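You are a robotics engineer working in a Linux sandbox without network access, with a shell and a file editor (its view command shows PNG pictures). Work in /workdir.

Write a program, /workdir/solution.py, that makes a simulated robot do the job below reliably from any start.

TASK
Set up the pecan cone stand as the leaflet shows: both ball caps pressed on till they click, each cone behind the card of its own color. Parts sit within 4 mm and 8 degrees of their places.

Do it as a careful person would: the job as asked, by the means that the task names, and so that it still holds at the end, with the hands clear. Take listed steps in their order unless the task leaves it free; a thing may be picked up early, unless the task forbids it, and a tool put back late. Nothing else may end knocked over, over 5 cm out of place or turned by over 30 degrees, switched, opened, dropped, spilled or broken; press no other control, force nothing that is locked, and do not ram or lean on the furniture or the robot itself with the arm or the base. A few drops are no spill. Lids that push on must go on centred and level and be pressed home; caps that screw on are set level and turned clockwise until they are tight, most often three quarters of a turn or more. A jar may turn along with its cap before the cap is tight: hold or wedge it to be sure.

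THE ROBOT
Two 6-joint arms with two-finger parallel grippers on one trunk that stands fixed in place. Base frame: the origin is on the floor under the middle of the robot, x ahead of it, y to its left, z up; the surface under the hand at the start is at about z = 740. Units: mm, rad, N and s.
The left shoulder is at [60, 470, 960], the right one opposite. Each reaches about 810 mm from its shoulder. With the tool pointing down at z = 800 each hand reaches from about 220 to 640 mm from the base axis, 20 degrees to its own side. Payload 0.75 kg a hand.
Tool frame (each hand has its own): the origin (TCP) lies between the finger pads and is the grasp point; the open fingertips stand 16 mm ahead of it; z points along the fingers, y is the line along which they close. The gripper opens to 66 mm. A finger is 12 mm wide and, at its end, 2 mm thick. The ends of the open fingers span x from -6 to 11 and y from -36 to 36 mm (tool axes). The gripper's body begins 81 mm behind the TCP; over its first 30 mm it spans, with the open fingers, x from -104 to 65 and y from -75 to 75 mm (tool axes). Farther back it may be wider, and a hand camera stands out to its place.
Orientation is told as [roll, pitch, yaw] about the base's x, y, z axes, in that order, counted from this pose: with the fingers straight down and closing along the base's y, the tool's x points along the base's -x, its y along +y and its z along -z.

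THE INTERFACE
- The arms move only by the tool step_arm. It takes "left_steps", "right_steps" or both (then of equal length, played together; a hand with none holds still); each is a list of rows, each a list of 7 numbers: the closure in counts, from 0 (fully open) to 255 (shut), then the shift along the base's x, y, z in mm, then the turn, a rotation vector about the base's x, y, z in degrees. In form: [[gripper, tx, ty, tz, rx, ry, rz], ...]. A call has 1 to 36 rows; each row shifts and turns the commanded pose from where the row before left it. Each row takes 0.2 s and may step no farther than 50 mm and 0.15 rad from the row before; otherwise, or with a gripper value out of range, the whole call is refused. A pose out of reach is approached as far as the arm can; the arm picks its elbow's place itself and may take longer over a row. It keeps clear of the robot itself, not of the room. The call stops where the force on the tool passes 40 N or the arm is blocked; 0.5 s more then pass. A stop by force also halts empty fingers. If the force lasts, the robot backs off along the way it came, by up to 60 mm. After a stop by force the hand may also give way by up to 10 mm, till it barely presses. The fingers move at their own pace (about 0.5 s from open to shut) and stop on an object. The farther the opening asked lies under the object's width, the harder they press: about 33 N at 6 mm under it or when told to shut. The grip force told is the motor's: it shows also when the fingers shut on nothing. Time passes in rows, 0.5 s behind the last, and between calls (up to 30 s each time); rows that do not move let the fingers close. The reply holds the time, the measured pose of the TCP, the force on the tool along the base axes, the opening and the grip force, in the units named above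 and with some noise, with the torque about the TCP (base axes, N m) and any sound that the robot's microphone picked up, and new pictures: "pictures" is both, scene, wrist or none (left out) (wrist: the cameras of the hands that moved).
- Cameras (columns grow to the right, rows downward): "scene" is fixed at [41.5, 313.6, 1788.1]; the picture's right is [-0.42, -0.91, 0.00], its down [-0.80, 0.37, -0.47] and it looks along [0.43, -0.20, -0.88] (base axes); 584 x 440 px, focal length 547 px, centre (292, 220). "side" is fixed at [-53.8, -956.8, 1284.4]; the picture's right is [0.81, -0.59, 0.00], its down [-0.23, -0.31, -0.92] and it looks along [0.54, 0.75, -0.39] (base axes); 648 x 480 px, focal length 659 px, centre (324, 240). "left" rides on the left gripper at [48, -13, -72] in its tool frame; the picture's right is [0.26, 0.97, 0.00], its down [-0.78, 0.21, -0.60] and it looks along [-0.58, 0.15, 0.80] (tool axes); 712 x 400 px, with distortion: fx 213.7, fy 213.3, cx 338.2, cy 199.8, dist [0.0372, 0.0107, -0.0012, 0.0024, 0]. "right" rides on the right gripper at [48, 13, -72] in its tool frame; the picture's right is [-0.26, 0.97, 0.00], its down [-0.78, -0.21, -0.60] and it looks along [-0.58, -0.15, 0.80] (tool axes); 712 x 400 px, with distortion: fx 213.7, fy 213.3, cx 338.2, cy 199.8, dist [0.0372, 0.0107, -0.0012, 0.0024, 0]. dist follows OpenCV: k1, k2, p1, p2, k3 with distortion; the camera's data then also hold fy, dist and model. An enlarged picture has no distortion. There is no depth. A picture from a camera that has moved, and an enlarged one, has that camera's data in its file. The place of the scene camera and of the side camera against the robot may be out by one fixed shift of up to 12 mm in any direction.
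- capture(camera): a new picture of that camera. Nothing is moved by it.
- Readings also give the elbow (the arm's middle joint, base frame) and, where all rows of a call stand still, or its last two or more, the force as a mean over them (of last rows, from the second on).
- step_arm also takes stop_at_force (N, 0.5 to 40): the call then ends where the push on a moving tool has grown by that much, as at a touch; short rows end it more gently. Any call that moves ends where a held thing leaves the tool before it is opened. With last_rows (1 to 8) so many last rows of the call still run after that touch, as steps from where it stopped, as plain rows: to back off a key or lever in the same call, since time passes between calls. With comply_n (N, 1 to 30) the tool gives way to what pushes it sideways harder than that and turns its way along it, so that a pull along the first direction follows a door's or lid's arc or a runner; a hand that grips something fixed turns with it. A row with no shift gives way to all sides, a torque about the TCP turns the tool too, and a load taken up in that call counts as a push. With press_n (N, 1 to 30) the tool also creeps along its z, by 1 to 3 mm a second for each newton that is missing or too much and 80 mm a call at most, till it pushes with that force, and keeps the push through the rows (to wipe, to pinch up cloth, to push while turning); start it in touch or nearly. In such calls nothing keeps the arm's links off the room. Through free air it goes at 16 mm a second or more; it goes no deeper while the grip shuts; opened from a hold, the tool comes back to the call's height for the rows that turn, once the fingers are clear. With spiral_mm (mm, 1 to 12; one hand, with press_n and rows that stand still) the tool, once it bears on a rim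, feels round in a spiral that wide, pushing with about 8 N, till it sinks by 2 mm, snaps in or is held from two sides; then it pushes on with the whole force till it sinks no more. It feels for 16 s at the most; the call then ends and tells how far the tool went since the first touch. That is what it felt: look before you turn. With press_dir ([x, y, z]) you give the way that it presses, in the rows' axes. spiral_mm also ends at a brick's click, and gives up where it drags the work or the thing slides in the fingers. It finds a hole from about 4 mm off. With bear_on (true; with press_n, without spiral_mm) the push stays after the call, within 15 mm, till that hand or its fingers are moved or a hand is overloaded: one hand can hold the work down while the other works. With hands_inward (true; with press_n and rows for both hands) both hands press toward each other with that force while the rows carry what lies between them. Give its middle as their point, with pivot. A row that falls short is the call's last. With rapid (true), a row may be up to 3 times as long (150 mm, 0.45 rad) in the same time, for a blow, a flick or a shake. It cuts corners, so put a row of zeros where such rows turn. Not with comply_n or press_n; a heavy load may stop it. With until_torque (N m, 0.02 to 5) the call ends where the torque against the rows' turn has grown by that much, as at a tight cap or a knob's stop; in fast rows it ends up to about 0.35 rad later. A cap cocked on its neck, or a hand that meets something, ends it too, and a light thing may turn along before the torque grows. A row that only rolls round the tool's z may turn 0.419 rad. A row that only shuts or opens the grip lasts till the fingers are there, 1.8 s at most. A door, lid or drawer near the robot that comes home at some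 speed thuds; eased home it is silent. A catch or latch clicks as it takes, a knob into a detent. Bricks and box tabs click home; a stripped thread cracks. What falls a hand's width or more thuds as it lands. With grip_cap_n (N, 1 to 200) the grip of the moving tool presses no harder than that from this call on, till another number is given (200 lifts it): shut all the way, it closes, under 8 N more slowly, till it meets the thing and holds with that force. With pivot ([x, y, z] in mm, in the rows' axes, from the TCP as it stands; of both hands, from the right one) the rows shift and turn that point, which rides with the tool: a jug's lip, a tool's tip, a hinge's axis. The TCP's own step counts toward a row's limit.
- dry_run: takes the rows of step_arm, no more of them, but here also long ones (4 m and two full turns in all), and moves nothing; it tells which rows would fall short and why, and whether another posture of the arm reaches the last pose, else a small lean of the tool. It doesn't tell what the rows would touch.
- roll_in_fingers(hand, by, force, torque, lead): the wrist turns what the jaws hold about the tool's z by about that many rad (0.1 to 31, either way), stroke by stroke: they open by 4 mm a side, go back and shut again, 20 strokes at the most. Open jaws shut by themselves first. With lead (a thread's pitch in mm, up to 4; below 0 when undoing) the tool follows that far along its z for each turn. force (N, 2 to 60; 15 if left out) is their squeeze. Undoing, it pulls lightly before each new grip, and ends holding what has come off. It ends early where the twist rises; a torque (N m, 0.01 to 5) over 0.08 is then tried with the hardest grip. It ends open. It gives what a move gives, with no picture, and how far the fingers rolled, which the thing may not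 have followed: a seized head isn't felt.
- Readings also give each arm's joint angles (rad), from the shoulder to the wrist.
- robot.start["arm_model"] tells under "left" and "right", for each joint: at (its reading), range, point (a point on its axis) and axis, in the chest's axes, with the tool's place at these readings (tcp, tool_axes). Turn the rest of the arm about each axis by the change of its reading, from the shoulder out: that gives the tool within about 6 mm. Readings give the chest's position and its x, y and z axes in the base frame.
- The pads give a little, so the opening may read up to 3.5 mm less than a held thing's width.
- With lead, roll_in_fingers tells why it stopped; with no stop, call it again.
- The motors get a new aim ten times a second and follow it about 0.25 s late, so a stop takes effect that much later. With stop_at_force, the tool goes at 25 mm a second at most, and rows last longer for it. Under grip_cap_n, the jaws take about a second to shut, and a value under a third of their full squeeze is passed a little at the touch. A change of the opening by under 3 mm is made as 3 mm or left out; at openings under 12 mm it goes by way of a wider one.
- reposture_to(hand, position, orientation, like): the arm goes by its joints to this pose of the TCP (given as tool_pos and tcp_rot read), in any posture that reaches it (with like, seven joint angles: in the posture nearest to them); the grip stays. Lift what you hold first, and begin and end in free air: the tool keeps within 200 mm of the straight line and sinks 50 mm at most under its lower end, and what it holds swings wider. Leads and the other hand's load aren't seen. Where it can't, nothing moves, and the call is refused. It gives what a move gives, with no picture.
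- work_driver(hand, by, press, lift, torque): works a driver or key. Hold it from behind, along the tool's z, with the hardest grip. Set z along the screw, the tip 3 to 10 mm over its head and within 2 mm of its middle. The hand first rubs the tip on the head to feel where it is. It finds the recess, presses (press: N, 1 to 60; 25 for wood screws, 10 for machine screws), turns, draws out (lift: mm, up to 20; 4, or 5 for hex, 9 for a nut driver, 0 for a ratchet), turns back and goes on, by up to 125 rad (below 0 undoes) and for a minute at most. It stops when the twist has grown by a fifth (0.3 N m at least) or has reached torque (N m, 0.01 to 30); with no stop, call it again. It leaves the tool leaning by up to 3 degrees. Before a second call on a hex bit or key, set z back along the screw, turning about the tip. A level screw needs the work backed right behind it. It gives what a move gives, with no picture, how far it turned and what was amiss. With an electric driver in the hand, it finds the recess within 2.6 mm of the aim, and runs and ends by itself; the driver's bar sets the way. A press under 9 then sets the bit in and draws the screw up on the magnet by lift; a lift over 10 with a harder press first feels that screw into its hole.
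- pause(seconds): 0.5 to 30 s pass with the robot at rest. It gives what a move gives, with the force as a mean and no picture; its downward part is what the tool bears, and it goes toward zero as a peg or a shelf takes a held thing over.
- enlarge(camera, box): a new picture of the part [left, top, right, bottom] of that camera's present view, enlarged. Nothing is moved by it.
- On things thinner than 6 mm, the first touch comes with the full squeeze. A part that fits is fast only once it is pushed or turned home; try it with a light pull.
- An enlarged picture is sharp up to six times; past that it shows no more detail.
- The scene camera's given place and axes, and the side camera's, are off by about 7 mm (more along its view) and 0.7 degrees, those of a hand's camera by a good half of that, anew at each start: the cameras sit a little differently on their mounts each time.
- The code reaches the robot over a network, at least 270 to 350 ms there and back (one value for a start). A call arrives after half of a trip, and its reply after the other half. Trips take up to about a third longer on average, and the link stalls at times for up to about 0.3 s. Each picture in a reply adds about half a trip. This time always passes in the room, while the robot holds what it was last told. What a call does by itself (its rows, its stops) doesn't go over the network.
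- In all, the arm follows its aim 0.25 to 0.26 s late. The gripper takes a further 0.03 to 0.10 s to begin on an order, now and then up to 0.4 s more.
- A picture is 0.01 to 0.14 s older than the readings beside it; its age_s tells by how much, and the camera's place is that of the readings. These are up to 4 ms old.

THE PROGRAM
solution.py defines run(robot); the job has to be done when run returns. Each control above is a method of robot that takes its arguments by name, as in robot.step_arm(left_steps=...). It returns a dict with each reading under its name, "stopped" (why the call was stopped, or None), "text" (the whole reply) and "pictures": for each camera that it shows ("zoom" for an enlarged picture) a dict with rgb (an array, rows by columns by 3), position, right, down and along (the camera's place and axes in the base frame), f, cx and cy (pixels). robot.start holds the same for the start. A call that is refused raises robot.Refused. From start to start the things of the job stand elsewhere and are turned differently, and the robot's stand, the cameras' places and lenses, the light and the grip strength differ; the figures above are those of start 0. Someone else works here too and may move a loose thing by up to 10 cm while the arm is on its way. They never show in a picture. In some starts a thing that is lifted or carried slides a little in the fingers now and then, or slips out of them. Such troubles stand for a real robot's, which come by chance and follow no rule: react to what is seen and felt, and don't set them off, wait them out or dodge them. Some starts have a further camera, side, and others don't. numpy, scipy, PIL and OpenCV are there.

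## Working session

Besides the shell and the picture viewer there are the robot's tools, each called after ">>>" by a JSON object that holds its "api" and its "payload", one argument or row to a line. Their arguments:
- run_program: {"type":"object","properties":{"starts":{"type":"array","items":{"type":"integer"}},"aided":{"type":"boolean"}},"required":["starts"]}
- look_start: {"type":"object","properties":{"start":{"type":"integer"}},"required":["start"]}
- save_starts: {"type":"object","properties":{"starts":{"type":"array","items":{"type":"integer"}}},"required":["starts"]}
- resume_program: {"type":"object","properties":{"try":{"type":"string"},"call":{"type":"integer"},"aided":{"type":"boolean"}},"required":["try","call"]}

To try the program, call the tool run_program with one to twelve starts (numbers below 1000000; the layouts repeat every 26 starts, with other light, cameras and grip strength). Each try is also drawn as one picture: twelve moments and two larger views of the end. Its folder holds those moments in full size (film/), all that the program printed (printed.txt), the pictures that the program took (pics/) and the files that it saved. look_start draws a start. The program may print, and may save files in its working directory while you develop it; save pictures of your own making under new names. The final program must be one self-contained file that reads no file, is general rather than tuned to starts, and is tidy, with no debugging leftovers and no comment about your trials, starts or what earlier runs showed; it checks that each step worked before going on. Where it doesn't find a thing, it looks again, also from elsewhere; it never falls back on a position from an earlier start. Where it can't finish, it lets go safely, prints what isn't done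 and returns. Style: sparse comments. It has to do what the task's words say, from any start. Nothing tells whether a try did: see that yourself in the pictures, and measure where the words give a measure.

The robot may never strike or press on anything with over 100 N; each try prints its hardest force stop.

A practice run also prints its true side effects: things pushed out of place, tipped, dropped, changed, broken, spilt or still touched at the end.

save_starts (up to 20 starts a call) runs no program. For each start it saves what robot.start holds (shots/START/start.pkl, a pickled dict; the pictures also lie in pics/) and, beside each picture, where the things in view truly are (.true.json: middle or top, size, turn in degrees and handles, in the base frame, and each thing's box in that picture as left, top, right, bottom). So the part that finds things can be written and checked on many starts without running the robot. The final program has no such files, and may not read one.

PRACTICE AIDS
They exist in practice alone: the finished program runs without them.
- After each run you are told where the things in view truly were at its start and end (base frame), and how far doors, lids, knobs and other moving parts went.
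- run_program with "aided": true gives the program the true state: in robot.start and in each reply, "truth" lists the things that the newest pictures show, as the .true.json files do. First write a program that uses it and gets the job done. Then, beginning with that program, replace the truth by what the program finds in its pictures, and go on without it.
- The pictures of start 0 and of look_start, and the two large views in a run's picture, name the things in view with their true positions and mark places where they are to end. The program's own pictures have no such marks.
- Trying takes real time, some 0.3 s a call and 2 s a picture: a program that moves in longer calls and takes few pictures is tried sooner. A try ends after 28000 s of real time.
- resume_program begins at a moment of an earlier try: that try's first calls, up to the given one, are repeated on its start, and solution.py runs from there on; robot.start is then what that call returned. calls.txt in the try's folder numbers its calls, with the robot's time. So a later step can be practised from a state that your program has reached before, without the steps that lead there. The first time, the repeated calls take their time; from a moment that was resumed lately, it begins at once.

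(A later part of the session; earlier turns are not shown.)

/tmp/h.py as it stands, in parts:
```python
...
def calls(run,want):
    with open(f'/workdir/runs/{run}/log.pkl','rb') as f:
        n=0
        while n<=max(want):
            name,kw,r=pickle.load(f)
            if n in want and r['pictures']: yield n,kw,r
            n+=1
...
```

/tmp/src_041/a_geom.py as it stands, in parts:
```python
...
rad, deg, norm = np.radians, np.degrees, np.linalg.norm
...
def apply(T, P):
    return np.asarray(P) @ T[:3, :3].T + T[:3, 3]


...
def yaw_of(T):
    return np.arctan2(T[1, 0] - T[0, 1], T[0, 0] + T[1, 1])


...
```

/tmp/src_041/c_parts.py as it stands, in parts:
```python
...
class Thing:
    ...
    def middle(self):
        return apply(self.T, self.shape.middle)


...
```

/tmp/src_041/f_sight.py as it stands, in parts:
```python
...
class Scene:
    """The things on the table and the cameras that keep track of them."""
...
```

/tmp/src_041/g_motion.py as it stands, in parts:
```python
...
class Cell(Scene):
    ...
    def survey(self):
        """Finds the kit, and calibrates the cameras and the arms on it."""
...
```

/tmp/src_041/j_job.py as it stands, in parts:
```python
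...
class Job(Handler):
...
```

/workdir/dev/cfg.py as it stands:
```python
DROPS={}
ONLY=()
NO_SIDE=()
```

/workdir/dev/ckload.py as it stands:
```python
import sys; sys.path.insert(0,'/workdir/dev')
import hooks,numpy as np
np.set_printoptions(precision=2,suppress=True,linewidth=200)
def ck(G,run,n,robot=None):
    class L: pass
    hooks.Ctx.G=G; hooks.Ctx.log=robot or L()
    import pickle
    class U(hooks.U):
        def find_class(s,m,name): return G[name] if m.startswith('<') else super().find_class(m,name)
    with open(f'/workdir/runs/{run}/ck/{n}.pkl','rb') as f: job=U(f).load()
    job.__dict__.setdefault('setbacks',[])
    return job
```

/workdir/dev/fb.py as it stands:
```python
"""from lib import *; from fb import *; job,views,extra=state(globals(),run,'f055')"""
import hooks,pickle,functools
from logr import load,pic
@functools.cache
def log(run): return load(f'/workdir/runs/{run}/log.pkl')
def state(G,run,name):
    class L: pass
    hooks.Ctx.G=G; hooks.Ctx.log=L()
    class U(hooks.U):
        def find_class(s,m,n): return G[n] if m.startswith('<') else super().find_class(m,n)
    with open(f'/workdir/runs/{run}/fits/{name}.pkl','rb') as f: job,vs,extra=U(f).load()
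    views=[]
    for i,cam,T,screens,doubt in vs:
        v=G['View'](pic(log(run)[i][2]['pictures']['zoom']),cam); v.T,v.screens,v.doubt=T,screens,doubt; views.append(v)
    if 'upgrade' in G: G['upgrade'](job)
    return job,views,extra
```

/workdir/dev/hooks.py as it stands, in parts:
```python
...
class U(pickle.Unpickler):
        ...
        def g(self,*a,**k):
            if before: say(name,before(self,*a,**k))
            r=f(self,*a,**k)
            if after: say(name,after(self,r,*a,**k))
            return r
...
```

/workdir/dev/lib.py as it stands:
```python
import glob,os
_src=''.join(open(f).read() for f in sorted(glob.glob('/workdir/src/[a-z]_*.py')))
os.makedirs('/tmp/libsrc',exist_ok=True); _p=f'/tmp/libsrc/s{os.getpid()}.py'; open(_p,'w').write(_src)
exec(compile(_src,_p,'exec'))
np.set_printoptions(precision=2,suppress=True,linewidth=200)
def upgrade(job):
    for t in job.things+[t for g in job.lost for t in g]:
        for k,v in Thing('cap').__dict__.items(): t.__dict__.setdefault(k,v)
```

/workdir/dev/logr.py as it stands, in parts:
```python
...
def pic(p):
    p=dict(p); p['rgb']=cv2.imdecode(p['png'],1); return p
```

>>> {"api": "run_program", "payload": {
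  "starts": [26016,9106,10408,31218],
  "aided": true
}}

```text
start 26016: the program ran to its end; ended at 1768 s after 819 calls; force stops 0; side effects: none; picture: runs/042_start26016/film.png
truly, at the start (base frame, mm): stand base middle [548.0, 115.0, 748.0], turned -88.0 degrees; end board middle [496.0, -98.0, 812.0], turned -94.0 degrees; cone shelf middle [284.0, 95.0, 745.0], turned -90.0 degrees; sign post middle [530.0, -201.0, 788.0], turned -94.0 degrees; end board middle [492.0, -148.0, 812.0], turned -94.0 degrees; cone shelf middle [384.0, 90.0, 745.0], turned -80.0 degrees; sign post middle [447.0, -195.0, 788.0], turned -94.0 degrees; sign board middle [729.0, -155.0, 762.0], turned 128.0 degrees; red pecan cone middle [405.0, 305.0, 753.0], turned -90.0 degrees; red pecan cone middle [565.0, 381.0, 753.0], turned -90.0 degrees; red flavor card middle [488.0, -262.0, 766.0], turned -94.0 degrees; green pecan cone middle [405.0, 381.0, 753.0], turned -90.0 degrees; green pecan cone middle [565.0, 457.0, 753.0], turned -90.0 degrees; green flavor card middle [536.0, -266.0, 766.0], turned -94.0 degrees; blue pecan cone middle [405.0, 457.0, 753.0], turned -90.0 degrees; blue pecan cone middle [565.0, 305.0, 753.0], turned -90.0 degrees
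truly, at the end (base frame, mm): stand base middle [385.0, 57.0, 748.0], turned -8.0 degrees; end board middle [498.0, 56.0, 812.0], turned -8.0 degrees; cone shelf middle [392.0, 107.0, 861.0], turned 172.0 degrees; sign post middle [503.0, 91.0, 908.0], turned -143.0 degrees; end board middle [276.0, 87.0, 812.0], turned -8.0 degrees; cone shelf middle [381.0, 37.0, 833.0], turned -8.0 degrees; sign post middle [281.0, 123.0, 908.0], turned -147.0 degrees; sign board middle [391.0, 107.0, 959.0], turned -8.0 degrees; red pecan cone middle [325.0, 117.0, 853.0], turned -53.0 degrees; red pecan cone middle [314.0, 47.0, 825.0], turned -76.0 degrees; red flavor card middle [307.0, -6.0, 766.0], turned -8.0 degrees; green pecan cone middle [392.0, 107.0, 853.0], turned -53.0 degrees; green pecan cone middle [381.0, 37.0, 826.0], turned -72.0 degrees; green flavor card middle [375.0, -16.0, 766.0], turned -8.0 degrees; blue pecan cone middle [460.0, 98.0, 854.0], turned -78.0 degrees; blue pecan cone middle [448.0, 27.0, 826.0], turned -73.0 degrees
the stand is set up

start 9106: the program ran to its end; ended at 2089 s after 962 calls; force stops 0; side effects: none; picture: runs/042_start9106/film.png
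truly, at the start (base frame, mm): stand base middle [572.0, 95.0, 748.0], turned -92.0 degrees; end board middle [476.0, -117.0, 812.0], turned -90.0 degrees; cone shelf middle [298.0, 84.0, 745.0], turned -88.0 degrees; sign post middle [517.0, -217.0, 788.0], turned -90.0 degrees; end board middle [476.0, -167.0, 812.0], turned -90.0 degrees; cone shelf middle [403.0, 88.0, 745.0], turned -100.0 degrees; sign post middle [433.0, -216.0, 788.0], turned -90.0 degrees; sign board middle [596.0, -265.0, 762.0], turned 88.0 degrees; red pecan cone middle [405.0, 305.0, 753.0], turned -90.0 degrees; red pecan cone middle [565.0, 381.0, 753.0], turned -90.0 degrees; red flavor card middle [479.0, -281.0, 766.0], turned -90.0 degrees; green pecan cone middle [405.0, 381.0, 753.0], turned -90.0 degrees; green pecan cone middle [565.0, 457.0, 753.0], turned -90.0 degrees; green flavor card middle [527.0, -281.0, 766.0], turned -90.0 degrees; blue pecan cone middle [405.0, 457.0, 753.0], turned -90.0 degrees; blue pecan cone middle [565.0, 305.0, 753.0], turned -90.0 degrees
truly, at the end (base frame, mm): stand base middle [394.0, 52.0, 748.0], turned -13.0 degrees; end board middle [506.0, 42.0, 812.0], turned -13.0 degrees; cone shelf middle [405.0, 101.0, 861.0], turned 167.0 degrees; sign post middle [514.0, 77.0, 908.0], turned -118.0 degrees; end board middle [288.0, 91.0, 812.0], turned -13.0 degrees; cone shelf middle [388.0, 32.0, 833.0], turned -12.0 degrees; sign post middle [296.0, 126.0, 908.0], turned -118.0 degrees; sign board middle [404.0, 101.0, 959.0], turned 167.0 degrees; red pecan cone middle [339.0, 116.0, 854.0], turned -83.0 degrees; red pecan cone middle [322.0, 46.0, 826.0], turned -82.0 degrees; red flavor card middle [311.0, -2.0, 766.0], turned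 -13.0 degrees; green pecan cone middle [405.0, 101.0, 854.0], turned -38.0 degrees; green pecan cone middle [388.0, 32.0, 826.0], turned -75.0 degrees; green flavor card middle [378.0, -19.0, 766.0], turned -13.0 degrees; blue pecan cone middle [471.0, 86.0, 854.0], turned -83.0 degrees; blue pecan cone middle [454.0, 17.0, 826.0], turned -75.0 degrees
the sign isn't where it was; looking again
the green cone isn't where it was; looking again
the blue cone isn't where it was; looking again
the stand is set up

start 10408: the program ran to its end; ended at 1777 s after 799 calls; force stops 0; side effects: none; picture: runs/042_start10408/film.png
truly, at the start (base frame, mm): stand base middle [546.0, 67.0, 748.0], turned -86.0 degrees; end board middle [484.0, -196.0, 812.0], turned -89.0 degrees; cone shelf middle [301.0, 37.0, 745.0], turned -92.0 degrees; sign post middle [528.0, -295.0, 788.0], turned -89.0 degrees; end board middle [485.0, -246.0, 812.0], turned -89.0 degrees; cone shelf middle [399.0, -2.0, 745.0], turned -86.0 degrees; sign post middle [444.0, -297.0, 788.0], turned -89.0 degrees; sign board middle [625.0, -231.0, 762.0], turned -107.0 degrees; red pecan cone middle [405.0, 255.0, 753.0], turned -90.0 degrees; red pecan cone middle [565.0, 331.0, 753.0], turned -90.0 degrees; red flavor card middle [492.0, -360.0, 766.0], turned -89.0 degrees; green pecan cone middle [405.0, 331.0, 753.0], turned -90.0 degrees; green pecan cone middle [565.0, 407.0, 753.0], turned -90.0 degrees; green flavor card middle [540.0, -359.0, 766.0], turned -89.0 degrees; blue pecan cone middle [405.0, 407.0, 753.0], turned -90.0 degrees; blue pecan cone middle [565.0, 255.0, 753.0], turned -90.0 degrees
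truly, at the end (base frame, mm): stand base middle [409.0, 7.0, 748.0], turned -37.0 degrees; end board middle [507.0, -49.0, 812.0], turned -37.0 degrees; cone shelf middle [440.0, 47.0, 861.0], turned -37.0 degrees; sign post middle [528.0, -21.0, 908.0], turned -127.0 degrees; end board middle [329.0, 86.0, 812.0], turned -37.0 degrees; cone shelf middle [395.0, -10.0, 833.0], turned -38.0 degrees; sign post middle [350.0, 115.0, 908.0], turned -112.0 degrees; sign board middle [439.0, 46.0, 959.0], turned -37.0 degrees; red pecan cone middle [386.0, 88.0, 853.0], turned -172.0 degrees; red pecan cone middle [342.0, 32.0, 826.0], turned -111.0 degrees; red flavor card middle [311.0, -8.0, 766.0], turned -37.0 degrees; green pecan cone middle [440.0, 47.0, 854.0], turned -63.0 degrees; green pecan cone middle [395.0, -10.0, 826.0], turned -101.0 degrees; green flavor card middle [365.0, -49.0, 766.0], turned -37.0 degrees; blue pecan cone middle [494.0, 6.0, 853.0], turned 165.0 degrees; blue pecan cone middle [449.0, -51.0, 826.0], turned -101.0 degrees
the stand is set up

start 31218: the program ran to its end; ended at 1928 s after 869 calls; force stops 0; side effects: none; picture: runs/042_start31218/film.png
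truly, at the start (base frame, mm): stand base middle [557.0, 55.0, 748.0], turned -87.0 degrees; end board middle [500.0, -170.0, 812.0], turned -90.0 degrees; cone shelf middle [305.0, 80.0, 745.0], turned -84.0 degrees; sign post middle [542.0, -269.0, 788.0], turned -90.0 degrees; end board middle [500.0, -220.0, 812.0], turned -90.0 degrees; cone shelf middle [405.0, 59.0, 745.0], turned -94.0 degrees; sign post middle [458.0, -270.0, 788.0], turned -90.0 degrees; sign board middle [614.0, -229.0, 762.0], turned -95.0 degrees; red pecan cone middle [405.0, 255.0, 753.0], turned -90.0 degrees; red pecan cone middle [565.0, 331.0, 753.0], turned -90.0 degrees; red flavor card middle [505.0, -334.0, 766.0], turned -90.0 degrees; green pecan cone middle [405.0, 331.0, 753.0], turned -90.0 degrees; green pecan cone middle [565.0, 407.0, 753.0], turned -90.0 degrees; green flavor card middle [553.0, -333.0, 766.0], turned -90.0 degrees; blue pecan cone middle [405.0, 407.0, 753.0], turned -90.0 degrees; blue pecan cone middle [565.0, 255.0, 753.0], turned -90.0 degrees
truly, at the end (base frame, mm): stand base middle [392.0, 6.0, 748.0], turned -17.0 degrees; end board middle [504.0, -14.0, 812.0], turned -17.0 degrees; cone shelf middle [408.0, 53.0, 861.0], turned 163.0 degrees; sign post middle [515.0, 20.0, 908.0], turned -152.0 degrees; end board middle [290.0, 53.0, 812.0], turned -18.0 degrees; cone shelf middle [386.0, -16.0, 833.0], turned -17.0 degrees; sign post middle [301.0, 87.0, 908.0], turned -122.0 degrees; sign board middle [408.0, 53.0, 959.0], turned -17.0 degrees; red pecan cone middle [343.0, 73.0, 853.0], turned -62.0 degrees; red pecan cone middle [321.0, 5.0, 826.0], turned -88.0 degrees; red flavor card middle [306.0, -42.0, 766.0], turned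 -17.0 degrees; green pecan cone middle [408.0, 53.0, 854.0], turned -87.0 degrees; green pecan cone middle [386.0, -16.0, 825.0], turned -62.0 degrees; green flavor card middle [372.0, -62.0, 766.0], turned -17.0 degrees; blue pecan cone middle [473.0, 33.0, 855.0], turned -72.0 degrees; blue pecan cone middle [451.0, -36.0, 825.0], turned -62.0 degrees
the blue cone slipped out of the left hand; looking again
the fingers don't get down round the green cone; looking again
the stand is set up
```

```bash
cd /workdir && python3 - <<'E'
import json,glob,re,os
for run in ('041_start9106','041_start26016'):
    L=[l.split() for l in open(f'runs/{run}/calls.txt')]
    gaps=[(int(b[0]),float(b[1]),round(float(b[1])-float(a[1]),1),b[3]) for a,b in zip(L,L[1:]) if float(b[1])-float(a[1])>9]
    print(run,gaps)
E
ls runs/041_start9106/film; cat runs/041_start9106/pics/700_zoom.json 2>/dev/null | head -c 600; ls runs/041_start9106/pics | wc -l; cat dev/dry.py
```

```text
041_start9106 [(11, 51.5, 32.9, 'step_arm'), (65, 201.2, 31.5, 'step_arm'), (113, 310.0, 9.7, 'step_arm'), (354, 818.5, 10.0, 'step_arm'), (369, 864.9, 15.0, 'step_arm'), (501, 1155.6, 16.0, 'step_arm'), (590, 1350.2, 9.4, 'step_arm'), (643, 1453.7, 9.1, 'step_arm'), (720, 1608.9, 11.8, 'step_arm'), (741, 1645.0, 9.5, 'step_arm'), (744, 1657.5, 10.2, 'step_arm'), (748, 1678.7, 15.7, 'step_arm'), (820, 1849.4, 10.0, 'step_arm'), (853, 1925.7, 10.3, 'step_arm'), (885, 1997.7, 10.5, 'step_arm')]
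041_start26016 [(11, 38.7, 20.0, 'step_arm'), (62, 170.3, 19.7, 'step_arm'), (90, 235.3, 13.4, 'step_arm'), (543, 1139.0, 9.6, 'step_arm'), (603, 1268.9, 19.8, 'step_arm'), (622, 1308.2, 15.1, 'step_arm'), (639, 1340.7, 16.8, 'step_arm'), (656, 1371.2, 15.7, 'step_arm')]
00_0s.png
01_81s.png
02_119s.png
03_227s.png
04_369s.png
05_523s.png
06_800s.png
07_1053s.png
08_1305s.png
09_1613s.png
10_1883s.png
11_2227s.png
800
"""dry.py layouts.. : the whole job on the kinematic fake"""
import sys,time,traceback; sys.path.insert(0,'/workdir/dev')
from lib import *; from off import *; from viz import sheet
import fake
class Stuck(Exception): pass
class Dry(Job):
    def look(s,cameras,P,focus,*a): s.pics+=len(cameras); return [1]*len(focus)
    def survey(s): return True
    def inspect(s): return True
    def snap(s,*a): s.pics+=1
    def fit(s,v,focus,*a): return [1]*len(focus)
    def review(s,*a): return []
    def look_about(s,*a): pass
    def name_cards(s):
        for c,p in zip(s.all('card'),('blue','red','green')): c.paint=p
    def recover(s,*a): raise Stuck()
    def shut_on(s,arm,thing,hold,grips):
        s.robot.stop[arm.name]=grips.width; super().shut_on(arm,thing,hold,grips)
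    def note(s,m): s.log.append(m)
    def grasp(s,arm,thing,hold,grips,*a):
        s.note(f'{arm.name[0].upper()}:{thing.kind}{deg(np.arccos(-(thing.T@hold)[2,2])):.0f}'+(f'w{grips.width}' if grips is not LIFTS.get(thing.kind) else '')); super().grasp(arm,thing,hold,grips,*a)
    def lay(s,arm,T): s.note(f'lay({T[0,3]:.0f},{T[1,3]:.0f},{T[2,3]-TABLE:.0f})'); super().lay(arm,T)
    def hand_over(s,*a): s.note('hand'); super().hand_over(*a)
    def take(s,arm,thing,hold,grips,tip=UPRIGHT):
        if tip is not UPRIGHT: s.note(f'tip{deg(tilt_of(tip)):.0f} x{apply(hold,TIP)[0]:.0f} q{arm.solve(thing.T@tip@hold).round(2)}')
        super().take(arm,thing,hold,grips,tip)
    def slide(s,thing,way):
        s.ims.append(top(s,f'{s.n} slide',[Thing(thing.kind,T=T) for T in way[1::2]])); r=super().slide(thing,way); s.note(f'slid({thing.T[0,3]:.0f},{thing.T[1,3]:.0f},{deg(yaw_of(thing.T)):.0f})'); return r
    def put_up(s,arm,place):
        r=super().put_up(arm,place); s.note(f'>{deg(np.arccos(-arm.T[2,2])):.0f}'); return r
    def route(s,arm,goal,apart):
        r=super().route(arm,goal,apart)
        if r is None and apart<5:
            load=arm.held and (arm.held.shape,arm.grip); others=s.obstacles(arm.held)+s.other(arm).bodies
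            for nm,q in (('from',arm.q),('to',goal)):
                print(nm,arm.name,q.round(2),forward(arm.side,q)[:3,3].round(0),[(o.kind,o.middle.round(0),round(x,1)) for o in others for x in [s.room(arm,q,arm.width,[o],25,load)] if x<20])
        return r
def _push(s,*f): s.snapped=True
Arm.push=_push
_gw=grown_way
def grown_way(*a):
    t=time.time(); r=_gw(*a); c.note(f'[rrt {r and len(r)} {time.time()-t:.0f}s]'); return r
ims=[]
from ckload import ck
from fb import state
for n in sys.argv[1:]:
    t0=time.time()
    if ':' in n:
        run_,k,*only=n.split(':'); r=fake.Fake(globals(),0); c=state(globals(),run_,k)[0] if k[0] in 'rf' else ck(globals(),run_,k,r); c.__class__=Dry; upgrade(c); c.robot=r
        for a in c.arms.values(): a.robot=r; a.__dict__.setdefault('grips',None)
        for a in c.arms.values(): r.aim[a.name]=a.aim; r.q[a.name]=a.q; r.put(a.name)
    else:
        c=scene(globals(),int(n.split('~')[0]),Dry); only=()
        if '~' in n:
            rng=np.random.default_rng(int(n.split('~')[1])*26+int(n.split('~')[0])); kind=rng.choice(['base','shelf','shelf','cap','cone','cone','sign','sign','base'])
            for _ in range(999):
                t=rng.choice(c.all(kind)); d=rng.uniform(50,100)*rz(rng.uniform(0,6.3))@X; T=twist(np.r_[d,0,0,rad(rng.uniform(-15,15))],t.middle)@t.T; pr=footprint(t,T[None])
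                if floor_room(pr,c.obstacles(t)[:-1])[0]>6 and pr[...,0].min()>c.edge: t.T=T; break
            n+=f' {t} to {t.middle[:2].round(0)}'
    c.log=[]; c.ims=[]; c.n=n; c.pics=0
    try:
        if only:
            for p in c.places:
                if only[0] in p.name and not p.thing: c.persist(c.fill,p)
        else:
            for a in c.arms.values(): c.park(a)
            c.assemble()
        res='ok'
    except Trouble as e: res='TROUBLE '+str(e)
    except Stuck: res='STUCK'
    except Exception: res=traceback.format_exc()
    print(n,res,f'{time.time()-t0:.0f}s calls {c.robot.n} rows {c.robot.rows} pics {c.pics}\n  ',' '.join(c.log),flush=True); ims+=c.ims+[top(c,f'{n} end')]
sheet(ims,'/tmp/dry.png',4)
```

View /workdir/runs/041_start9106/film.png

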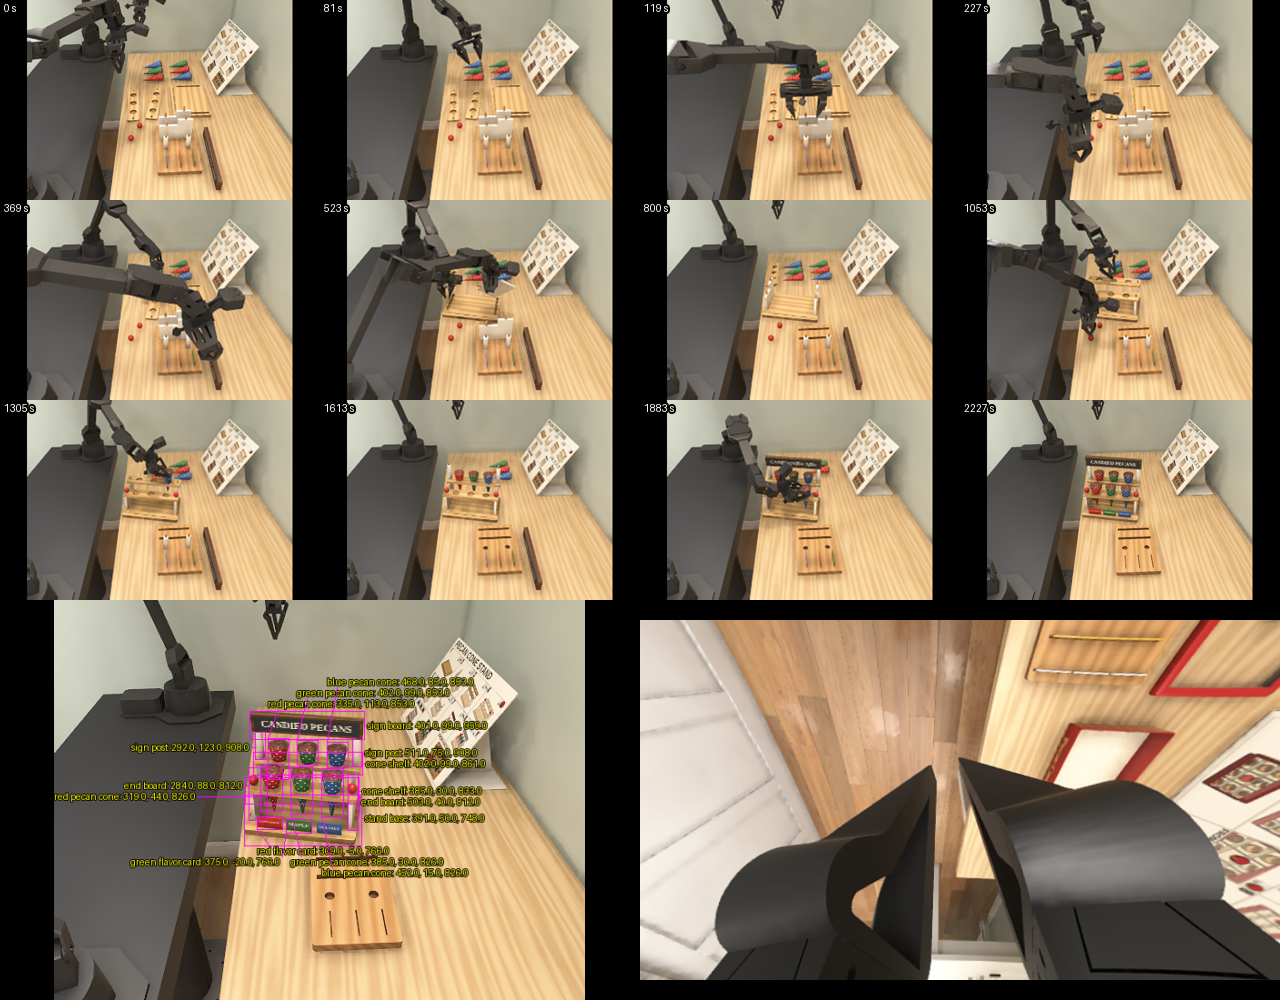

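```bash
cd /workdir && grep -v descend runs/042_start9106/dev.txt | grep -B7 -A9 "TROUBLE" | cut -c1-220; head -30 runs/042_start9106/dev.txt | cut -c1-200; cat dev/fb.py | head -40; cat dev/replay.py | head -40
```

```text
[163] look20 left0.70 shelf 0.90 d[ 0.7 -1.5  0. ] [ 0.   0.  -0.3] lb[ 0.4  0.3 -0.2]0.09 0.2s
[163] CHECKPOINT bring_base wall 409s
[163] slide base 13 to [387.  54.] -11
[163] grasp left base at [567.  99. 740.] lean 0
[164] set_fingers 17.5 -> 17.6
[167] look21 left0.60 base 0.94 d[-1.  -1.1  0. ] [ 0.   0.  -0.2] lb[-1.  -0.5  0.8]0.33 0.3s
[169] review [('sign', [454.0, 311.0, 762.0], False)]
[169] TROUBLE the sign isn't where it was
[169] recover ...
[184] set_fingers 66.0 -> 65.9
[187] look22 left0.81  lb[-0.8  0.2  0.4]0.12 1.0s
[188] set_fingers 66.0 -> 65.9
[191] look23 left0.81  lb[-0.5 -0.3  0.3]0.10 1.1s
[192] set_fingers 66.0 -> 65.9
[195] look24 left0.92  lb[ 0.   0.5 -1. ]0.08 1.0s
[196] set_fingers 66.0 -> 65.9
[199] look25 left0.90  lb[-0.7 -0.3 -0.1]0.21 1.2s
--
[317] look46 right0.86,scene0.91,side0.97 board 0.91 d[0.3 0.2 0. ] [ 0.  -0.2  0. ] rb[-0.3  0.5 -2.3]0.31 0.9s
[317] holds True left end board off [-0.8  0.6 -0.6] tilt 0.2
[317] CHECKPOINT left end board wall 784s
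[317] grasp left shelf at [285. 372. 750.] lean 10
[318] set_fingers 66 -> 65.9
[321] look47 left0.74 shelf 0.89 d[ 0.1 -0.9  0. ] [ 0.   0.  -0.1] lb[0.3 0.1 0.1]0.16 0.3s
[323] review [('green cone', [396.0, 384.0, 753.0], True)]
[323] TROUBLE the green cone isn't where it was
[323] recover ...
[338] review []
[338] recover lost []
[338] CHECKPOINT recover wall 819s
[338] grasp left shelf at [285. 371. 750.] lean 10
[339] set_fingers 66 -> 65.9
[342] look48 left0.92 shelf 0.91 d[0.  0.9 0. ] [ 0.   0.  -0.1] lb[ 0.1  1.1 -0.1]0.27 0.2s
[344] review []
[346] move miss [2.3 0.3 1.1] [-0.2 -0.5  0.3] z 768.6 F [0.3, -2.0, 2.7]
--
[509] move miss [-1.1  0.2 -0.8] [0.1 0.2 0. ] z 897.2 F [1.1, 2.6, -5.7]
[512] look71 right0.76,scene0.73,side0.87 cap 0.91 d[ 0.7 -0.6 -0.8] [-0.   0.   0.1] | base 0.75 d[ 0.3  0.1 -0. ] [ 0.  -0.   0.2] rb[-0.   1.3 -0.5]0.35 3.3s
[512] CHECKPOINT right ball cap wall 1206s
[512] grasp left blue cone at [618. 398. 741.] lean 39
[513] set_fingers 58 -> 57.9
[516] look72 left0.73 blue cone 0.54 d[5.5 1.2 0. ] [-0.   0.  -1.4] lb[-0.4 -1.   0.1]0.14 1.2s
[518] review [('blue cone', [557.0, 309.0, 753.0], True)]
[518] TROUBLE the blue cone isn't where it was
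[518] recover ...
[533] review []
[533] recover lost []
[533] CHECKPOINT recover wall 1238s
[533] grasp left blue cone at [335. 459. 741.] lean 29
[534] set_fingers 58 -> 57.9
[537] look73 left0.92 blue cone 0.90 d[ 0.7 -1.   0. ] [0.  0.  0.3] lb[ 0.4 -0.4 -0.2]0.25 0.2s
[539] review []
[541] move miss [1.7 0.1 0.7] [ 0.2 -0.5 -0.1] z 767.3 F [-8.7, 0.5, 3.1]
[65] set_fingers 66.0 -> 65.9
[68] look1 right0.84  rb[ 0.4 -0.4  0.3]0.29 1.5s
[69] set_fingers 66.0 -> 65.9
[72] look2 left0.78  lb[ 0.5  0.4 -0.7]0.14 1.1s
[73] set_fingers 66.0 -> 65.9
[76] look3 right0.72  rb[-0.3  0.2  0.5]0.12 0.8s
[77] set_fingers 66.0 -> 65.9
[80] look4 left0.67  lb[ 0.2 -0.2 -0.4]0.03 0.9s
[81] set_fingers 66.0 -> 65.9
[84] look5 right0.91  rb[-0.2  0.3  0.5]0.14 1.0s
[85] set_fingers 66.0 -> 65.9
[88] look6 left0.87  lb[-0.1 -0.2 -0.4]0.17 1.3s
[89] set_fingers 66.0 -> 65.9
[92] look7 right0.95  rb[ 0.7  0.8 -0.1]0.16 1.0s
[93] set_fingers 66.0 -> 65.9
[96] look8 left0.68  lb[ 0.1  0.3 -0.3]0.11 1.1s
[97] set_fingers 66.0 -> 65.9
[100] look9 right0.94  rb[-1.4 -0.2  2.7]0.46 0.8s
[101] set_fingers 66.0 -> 65.9
[104] look10 left0.95  lb[ 0.3 -0.1  0. ]0.10 0.9s
[105] set_fingers 66.0 -> 65.9
[108] look11 right0.00  rb[0. 0. 0.]0.00 0.2s
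[109] set_fingers 66.0 -> 65.9
[112] look12 left0.76  lb[-0.4  0.6  0.3]0.13 1.0s
[112] CHECKPOINT survey wall 304s
[112] grasp left shelf at [293.  84. 740.] lean 10
[113] set_fingers 66 -> 65.9
[116] look13 left0.97 shelf 0.97 d[ 0.2 -0.3  0. ] [0.  0.  0.1] lb[ 0.9  0.4 -0.7]0.22 0.3s
[118] review []
[119] descend miss [-0.6 -0.3  0. ] [ 0.1 -0.   0.2] z 788.5 way [ 1.  1.  1. -1. -1.  1.]
"""from lib import *; from fb import *; job,views,extra=state(globals(),run,'f055')"""
import hooks,pickle,functools
from logr import load,pic
@functools.cache
def log(run): return load(f'/workdir/runs/{run}/log.pkl')
def state(G,run,name):
    class L: pass
    hooks.Ctx.G=G; hooks.Ctx.log=L()
    class U(hooks.U):
        def find_class(s,m,n): return G[n] if m.startswith('<') else super().find_class(m,n)
    with open(f'/workdir/runs/{run}/fits/{name}.pkl','rb') as f: job,vs,extra=U(f).load()
    views=[]
    for i,cam,T,screens,doubt in vs:
        v=G['View'](pic(log(run)[i][2]['pictures']['zoom']),cam); v.T,v.screens,v.doubt=T,screens,doubt; views.append(v)
    if 'upgrade' in G: G['upgrade'](job)
    return job,views,extra
"""replays a logged run with the code that made it, and stores the state before each fit: replay.py run [srcdir]"""
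import sys,os,glob,pickle,io; sys.path.insert(0,'/workdir/dev')
import numpy as np, hooks
from logr import load,pic
run_=sys.argv[1]; srcdir=sys.argv[2] if len(sys.argv)>2 else '/workdir/src'
G={'__name__':'<solution>'}; exec(compile(''.join(open(f).read() for f in sorted(glob.glob(srcdir+'/[a-z]_*.py'))),'src','exec'),G)
L=load(f'/workdir/runs/{run_}/log.pkl')
class Replay:
    class Refused(Exception): pass
    def __init__(s): s.n=0; s.start=s.full(0)
    def full(s,i):
        r=dict(L[i][2]); r['pictures']={c:dict(pic(p),index=i) for c,p in r['pictures'].items()}; return r
    def __getattr__(s,name):
        def call(**kw):
            if s.n+1>=len(L): raise SystemExit('end')
            n,k,r=L[s.n+1]
            if n!=name:
                if name=='reposture_to': raise s.Refused()
                raise SystemExit(f'diverged at {s.n+1}: {name} vs {n}')
            s.n+=1; return s.full(s.n)
        return call
robot=Replay(); hooks.Ctx.G=G; hooks.Ctx.log=robot
out=f'/workdir/runs/{run_}/fits'; os.makedirs(out,exist_ok=True)
vi=G['View'].__init__
def vi2(s,p,camera=None): vi(s,p,camera); s.index=p.get('index')
G['View'].__init__=vi2
def dump(name,job,views,extra):
    for l in job.lenses.values():
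        for a in ('rgb','smooth','distances','paints'): l.__dict__.pop(a,None)
    with open(f'{out}/{name}.pkl','wb') as f: hooks.P(f).dump((job,[(v.index,v.camera,v.T,v.screens,v.doubt) for v in views],extra))
cnt=[0]; fit=G['Scene'].fit; review=G['Scene'].review
def fit2(s,views,focus,*a):
    cnt[0]+=1; dump(f'f{cnt[0]:03d}',s,views,focus); return fit(s,views,focus,*a)
def review2(s,views,sought=None):
    dump(f'r{robot.n:04d}',s,views,sought); return review(s,views,sought)
G['Scene'].fit=fit2; G['Scene'].review=review2
import re as _re
_m=_re.search(r'TEST DROP',open(f'/workdir/runs/{run_}/dev.txt').read())
if _m:
    cfg={}; exec(open(sys.argv[3] if len(sys.argv)>3 else '/workdir/dev/cfg.py').read(),cfg); import drops; drops.install(G,cfg,int(run_.split('start')[1]),lambda *a:None)
```

```bash
cd /workdir && export OMP_NUM_THREADS=1 PYTHONPATH=$PYTHONPATH:/workdir/dev; cat dev/lib.py | head -30; cat dev/ckload.py; ls runs/042_start9106/ck | head -5; ls dev; cat > /tmp/sv.py <<'E'
import sys
from lib import *; from fb import log; from logr import pic
import hooks
run_=sys.argv[1]; L=log(run_)
class Replay:
    class Refused(Exception): pass
    def __init__(s): s.n=0; s.start=s.full(0)
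    def full(s,i):
        r=dict(L[i][2]); r['pictures']={c:dict(pic(p),index=i) for c,p in r['pictures'].items()}; return r
    def __getattr__(s,name):
        def call(**kw):
            n,k,r=L[s.n+1]
            if n!=name:
                if name=='reposture_to': raise s.Refused()
                raise SystemExit(f'diverged at {s.n+1}: {name} vs {n}')
            s.n+=1; return s.full(s.n)
        return call
robot=Replay()
_d=detect
def detect(views,group,*a):
    r=_d(views,group,*a); t=group[0]
    print(robot.n,'detect',t.paint,t.kind,len(views),round(r[0],2),apply(r[1],t.shape.middle).round(0),round(deg(yaw_of(r[1]))),flush=True); return r
_l=Scene.lose
def lose(s,t,*a,**k): print('LOSE',t.paint,t.kind,t.middle.round(0)); _l(s,t,*a,**k)
Scene.lose=lose
job=Job(robot); job.survey()
for t in job.things: print(t.paint,t.kind,t.middle.round(0),round(deg(yaw_of(t.T))))
print([str(g[0]) for g in job.lost])
E
timeout 550 python3 /tmp/sv.py 042_start9106
```

```text
import glob,os
_src=''.join(open(f).read() for f in sorted(glob.glob('/workdir/src/[a-z]_*.py')))
os.makedirs('/tmp/libsrc',exist_ok=True); _p=f'/tmp/libsrc/s{os.getpid()}.py'; open(_p,'w').write(_src)
exec(compile(_src,_p,'exec'))
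np.set_printoptions(precision=2,suppress=True,linewidth=200)
def upgrade(job):
    for t in job.things+[t for g in job.lost for t in g]:
        for k,v in Thing('cap').__dict__.items(): t.__dict__.setdefault(k,v)
import sys; sys.path.insert(0,'/workdir/dev')
import hooks,numpy as np
np.set_printoptions(precision=2,suppress=True,linewidth=200)
def ck(G,run,n,robot=None):
    class L: pass
    hooks.Ctx.G=G; hooks.Ctx.log=robot or L()
    import pickle
    class U(hooks.U):
        def find_class(s,m,name): return G[name] if m.startswith('<') else super().find_class(m,name)
    with open(f'/workdir/runs/{run}/ck/{n}.pkl','rb') as f: job=U(f).load()
    job.__dict__.setdefault('setbacks',[])
    return job
112.npy
112.pkl
136.npy
136.pkl
163.npy
__pycache__
aims.py
askewdry.py
basic.py
cal.pkl
cal.py
capdry.py
cfg.py
ckload.py
det.py
dimfit.py
dropdry.py
drops.py
dry.py
ed.py
ends.py
fake.py
fb.py
fing.py
fitbench.py
hooks.py
j.py
kin.py
lib.py
logr.py
lostcase.py
mem.py
mk.py
mkscenes.py
mkscenes2.py
models0.py
off.py
replay.py
scenes.pkl
show.py
survey_check.py
t1.py
t2.py
t3.py
t4.py
t5.py
t6.py
viz.py
None rack [ 475. -206.  748.] -89
white board [ 474. -114.  811.] -89
white board [ 475. -164.  811.] -89
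white post [ 433. -215.  788.] -89
white post [ 517. -214.  788.] -89
None card [ 432. -279.  766.] -89
None card [ 480. -278.  766.] -89
None card [ 528. -278.  766.] -89
None base [567.  99. 748.] -91
None shelf [398.  90. 745.] 81
None shelf [293.  84. 745.] 93
dark sign [453. 312. 762.] 1
red cone [560. 385. 753.] 1
green cone [555. 462. 753.] 1
green cone [407. 389. 753.] 0
blue cone [395. 460. 753.] 1
blue cone [600. 342. 753.] -108
red cap [ 296. -149.  751.] 1
red cap [329. -77. 751.] 1
white leaflet [795. 352. 870.] -89
['red cone']
```

```bash
cd /workdir && export OMP_NUM_THREADS=1 PYTHONPATH=$PYTHONPATH:/workdir/dev; sed -i 's/^_l=Scene.lose/import lib; lib.detect=detect\n_l=Scene.lose/' /tmp/sv.py; cp /tmp/sv.py dev/sv.py; timeout 550 python3 dev/sv.py 042_start9106 | head -36; cat dev/show.py; cat dev/survey_check.py dev/det.py | cut -c1-220; python3 dev/show.py 042_start9106 3 440 $(python3 -c "
import sys; sys.path.insert(0,'dev')
from fb import log
L=log('042_start9106'); print(*[i for i,l in enumerate(L[:25]) if l[0]=='enlarge'][:6])")
```

```text
10 detect None rack 3 0.94 [ 491. -209.  748.] -90
10 detect None base 3 0.96 [589.  95. 748.] -92
10 detect None shelf 3 0.96 [419.  87. 745.] 80
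10 detect None shelf 3 0.97 [314.  82. 745.] 92
10 detect dark sign 3 0.7 [479. 310. 762.] 0
10 detect red cone 3 0.81 [588. 387. 753.] 0
10 detect red cone 3 0.0 [ 0.  0. 61.] 0
10 detect green cone 3 0.89 [582. 458. 753.] 0
10 detect green cone 3 0.78 [432. 389. 753.] 0
10 detect blue cone 3 0.86 [420. 456. 753.] 0
10 detect blue cone 3 0.76 [626. 338. 753.] -109
10 detect red cap 3 0.87 [ 312. -151.  751.] 0
10 detect red cap 3 0.86 [347. -80. 751.] 0
10 detect white leaflet 3 0.0 [  0.  80. 130.] 0
64 detect red cone 22 0.49 [ 601. -521.  753.] -4
64 detect white leaflet 22 0.92 [795. 351. 870.] -89
68 detect red cone 5 0.0 [-0. -0. 61.] 0
72 detect red cone 6 0.0 [-0. -0. 61.] 0
76 detect red cone 2 0.0 [-0. -0. 61.] 0
80 detect red cone 6 0.0 [-0. -0. 61.] 0
84 detect red cone 6 0.0 [-0. -0. 61.] 0
88 detect red cone 7 0.0 [-0. -0. 61.] 0
92 detect red cone 4 0.59 [ 588. -530.  753.] -6
96 detect red cone 6 0.0 [-0.  0. 61.] 0
100 detect red cone 5 0.0 [-0.  0. 61.] 0
104 detect red cone 6 0.0 [-0.  0. 61.] 0
108 detect red cone 3 0.56 [ 595. -515.  753.] 19
112 detect red cone 5 0.0 [-0.  0. 61.] 0
None rack [ 475. -206.  748.] -89
white board [ 474. -114.  811.] -89
white board [ 475. -164.  811.] -89
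white post [ 433. -215.  788.] -89
white post [ 517. -214.  788.] -89
None card [ 432. -279.  766.] -89
None card [ 480. -278.  766.] -89
None card [ 528. -278.  766.] -89
"""show.py run cols scale call... : montage of the pictures of these calls"""
import sys,cv2,numpy as np,pickle
sys.path.insert(0,'/workdir/dev')
from logr import pic
run,cols,size=sys.argv[1],int(sys.argv[2]),int(sys.argv[3]); want=sys.argv[4:]
calls={int(w.split(':')[0]) for w in want}; got={}
with open(f'/workdir/runs/{run}/log.pkl','rb') as f:
    n=0
    while n<=max(calls):
        name,kw,r=pickle.load(f)
        if name=='note': continue
        if n in calls: got[n]=(kw,r)
        n+=1
ims=[]
for w in want:
    k=int(w.split(':')[0]); kw,r=got[k]
    if not r['pictures']: print(k,'no picture'); continue
    im=pic(next(iter(r['pictures'].values())))['rgb'][...,::-1].copy()
    if ':' in w:
        x,y,h=map(int,w.split(':')[1].split(',')); im=im[max(y-h,0):y+h,max(x-h,0):x+h]
    s=size/max(im.shape[:2]); im=cv2.resize(im,None,fx=s,fy=s,interpolation=cv2.INTER_CUBIC if s>1 else cv2.INTER_AREA)
    cv2.putText(im,f"{k} {kw.get('camera','')}",(4,16),0,.5,(255,255,0),1); ims.append(im)
H=max(i.shape[0] for i in ims); rows=-(-len(ims)//cols); W=np.zeros((rows*H,cols*size,3),np.uint8)
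for k,i in enumerate(ims): W[k//cols*H:k//cols*H+i.shape[0],k%cols*size:k%cols*size+i.shape[1]]=i[:,:size]
cv2.imwrite('/tmp/m.png',W)
"""first gather on the logged overview pictures of runs"""
import sys,time; sys.path.insert(0,'/workdir/dev')
from lib import *; from logr import load,pic; from viz import *
for d in sys.argv[1:]:
    L=load(f'runs/{d}/log.pkl'); V=[]
    for n,kw,r in L[1:]:
        if n=='enlarge' and kw['camera']=='scene' and len(V)<3:
            v=View(pic(r['pictures']['zoom']),'scene'); v.doubt=(12,.5); V.append(v)
    known=[]; out=[]
    for kind,paint,n in (('cone','red',2),('cap','red',2)):
        for _ in range(n+1):
            g=[Thing(kind,paint)]
            q,T=detect(V,g,WORK_MIDDLE,WORK_HALF,known); out.append(f'{kind} {q:.2f} ({T[0,3]:.0f},{T[1,3]:.0f})')
            if q>0.68: put(g,T); known+=g
    print(d,' '.join(out),flush=True)
import sys,time; sys.path.insert(0,'dev')
from lib import *; from logr import load,pic; from viz import *
ims=[]
for d in sorted(glob.glob('runs/009_*')):
    L=load(d+'/log.pkl'); V=[]
    for n,kw,r in L:
        if n=='enlarge' and kw['camera']=='scene':
            v=View(pic(r['pictures']['zoom'])); v.doubt=(12,.5); V.append(v)
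    known=[]; print(d,[round(v.grain,4) for v in V])
    for kind,paint,n in (('rack',None,1),('base',None,1),('shelf',None,2),('sign','dark',1),('cone','red',2),('cone','green',2),('cone','blue',2),('cap','red',2)):
        t0=time.time(); g=stocked_rack() if kind=='rack' else [Thing(kind,paint,np.eye(4))]
        F=sorted([f for v in V for f in detect(v,g,(520,0),(330,520),known)],key=lambda f:-f[0]); got=[]
        for q,T in F:
            m=apply(T,g[0].shape.middle)
            if all(norm(m-o[1])>20 for o in got): got.append((q,m,T))
        for q,m,T in got[:n]:
            g=stocked_rack() if kind=='rack' else [Thing(kind,paint,np.eye(4))]; put(g,T); known+=g
        print(' ',kind,paint,'%.1fs'%(time.time()-t0),[(round(q,2),int(m[0]),int(m[1]),int(deg(yaw_of(T)))) for q,m,T in got[:n+1]])
    ims+=[draw([Trace(v,known)],1) for v in V]
sheet(ims[:9],'/tmp/a.png',3); sheet(ims[9:],'/tmp/b.png',3)
```

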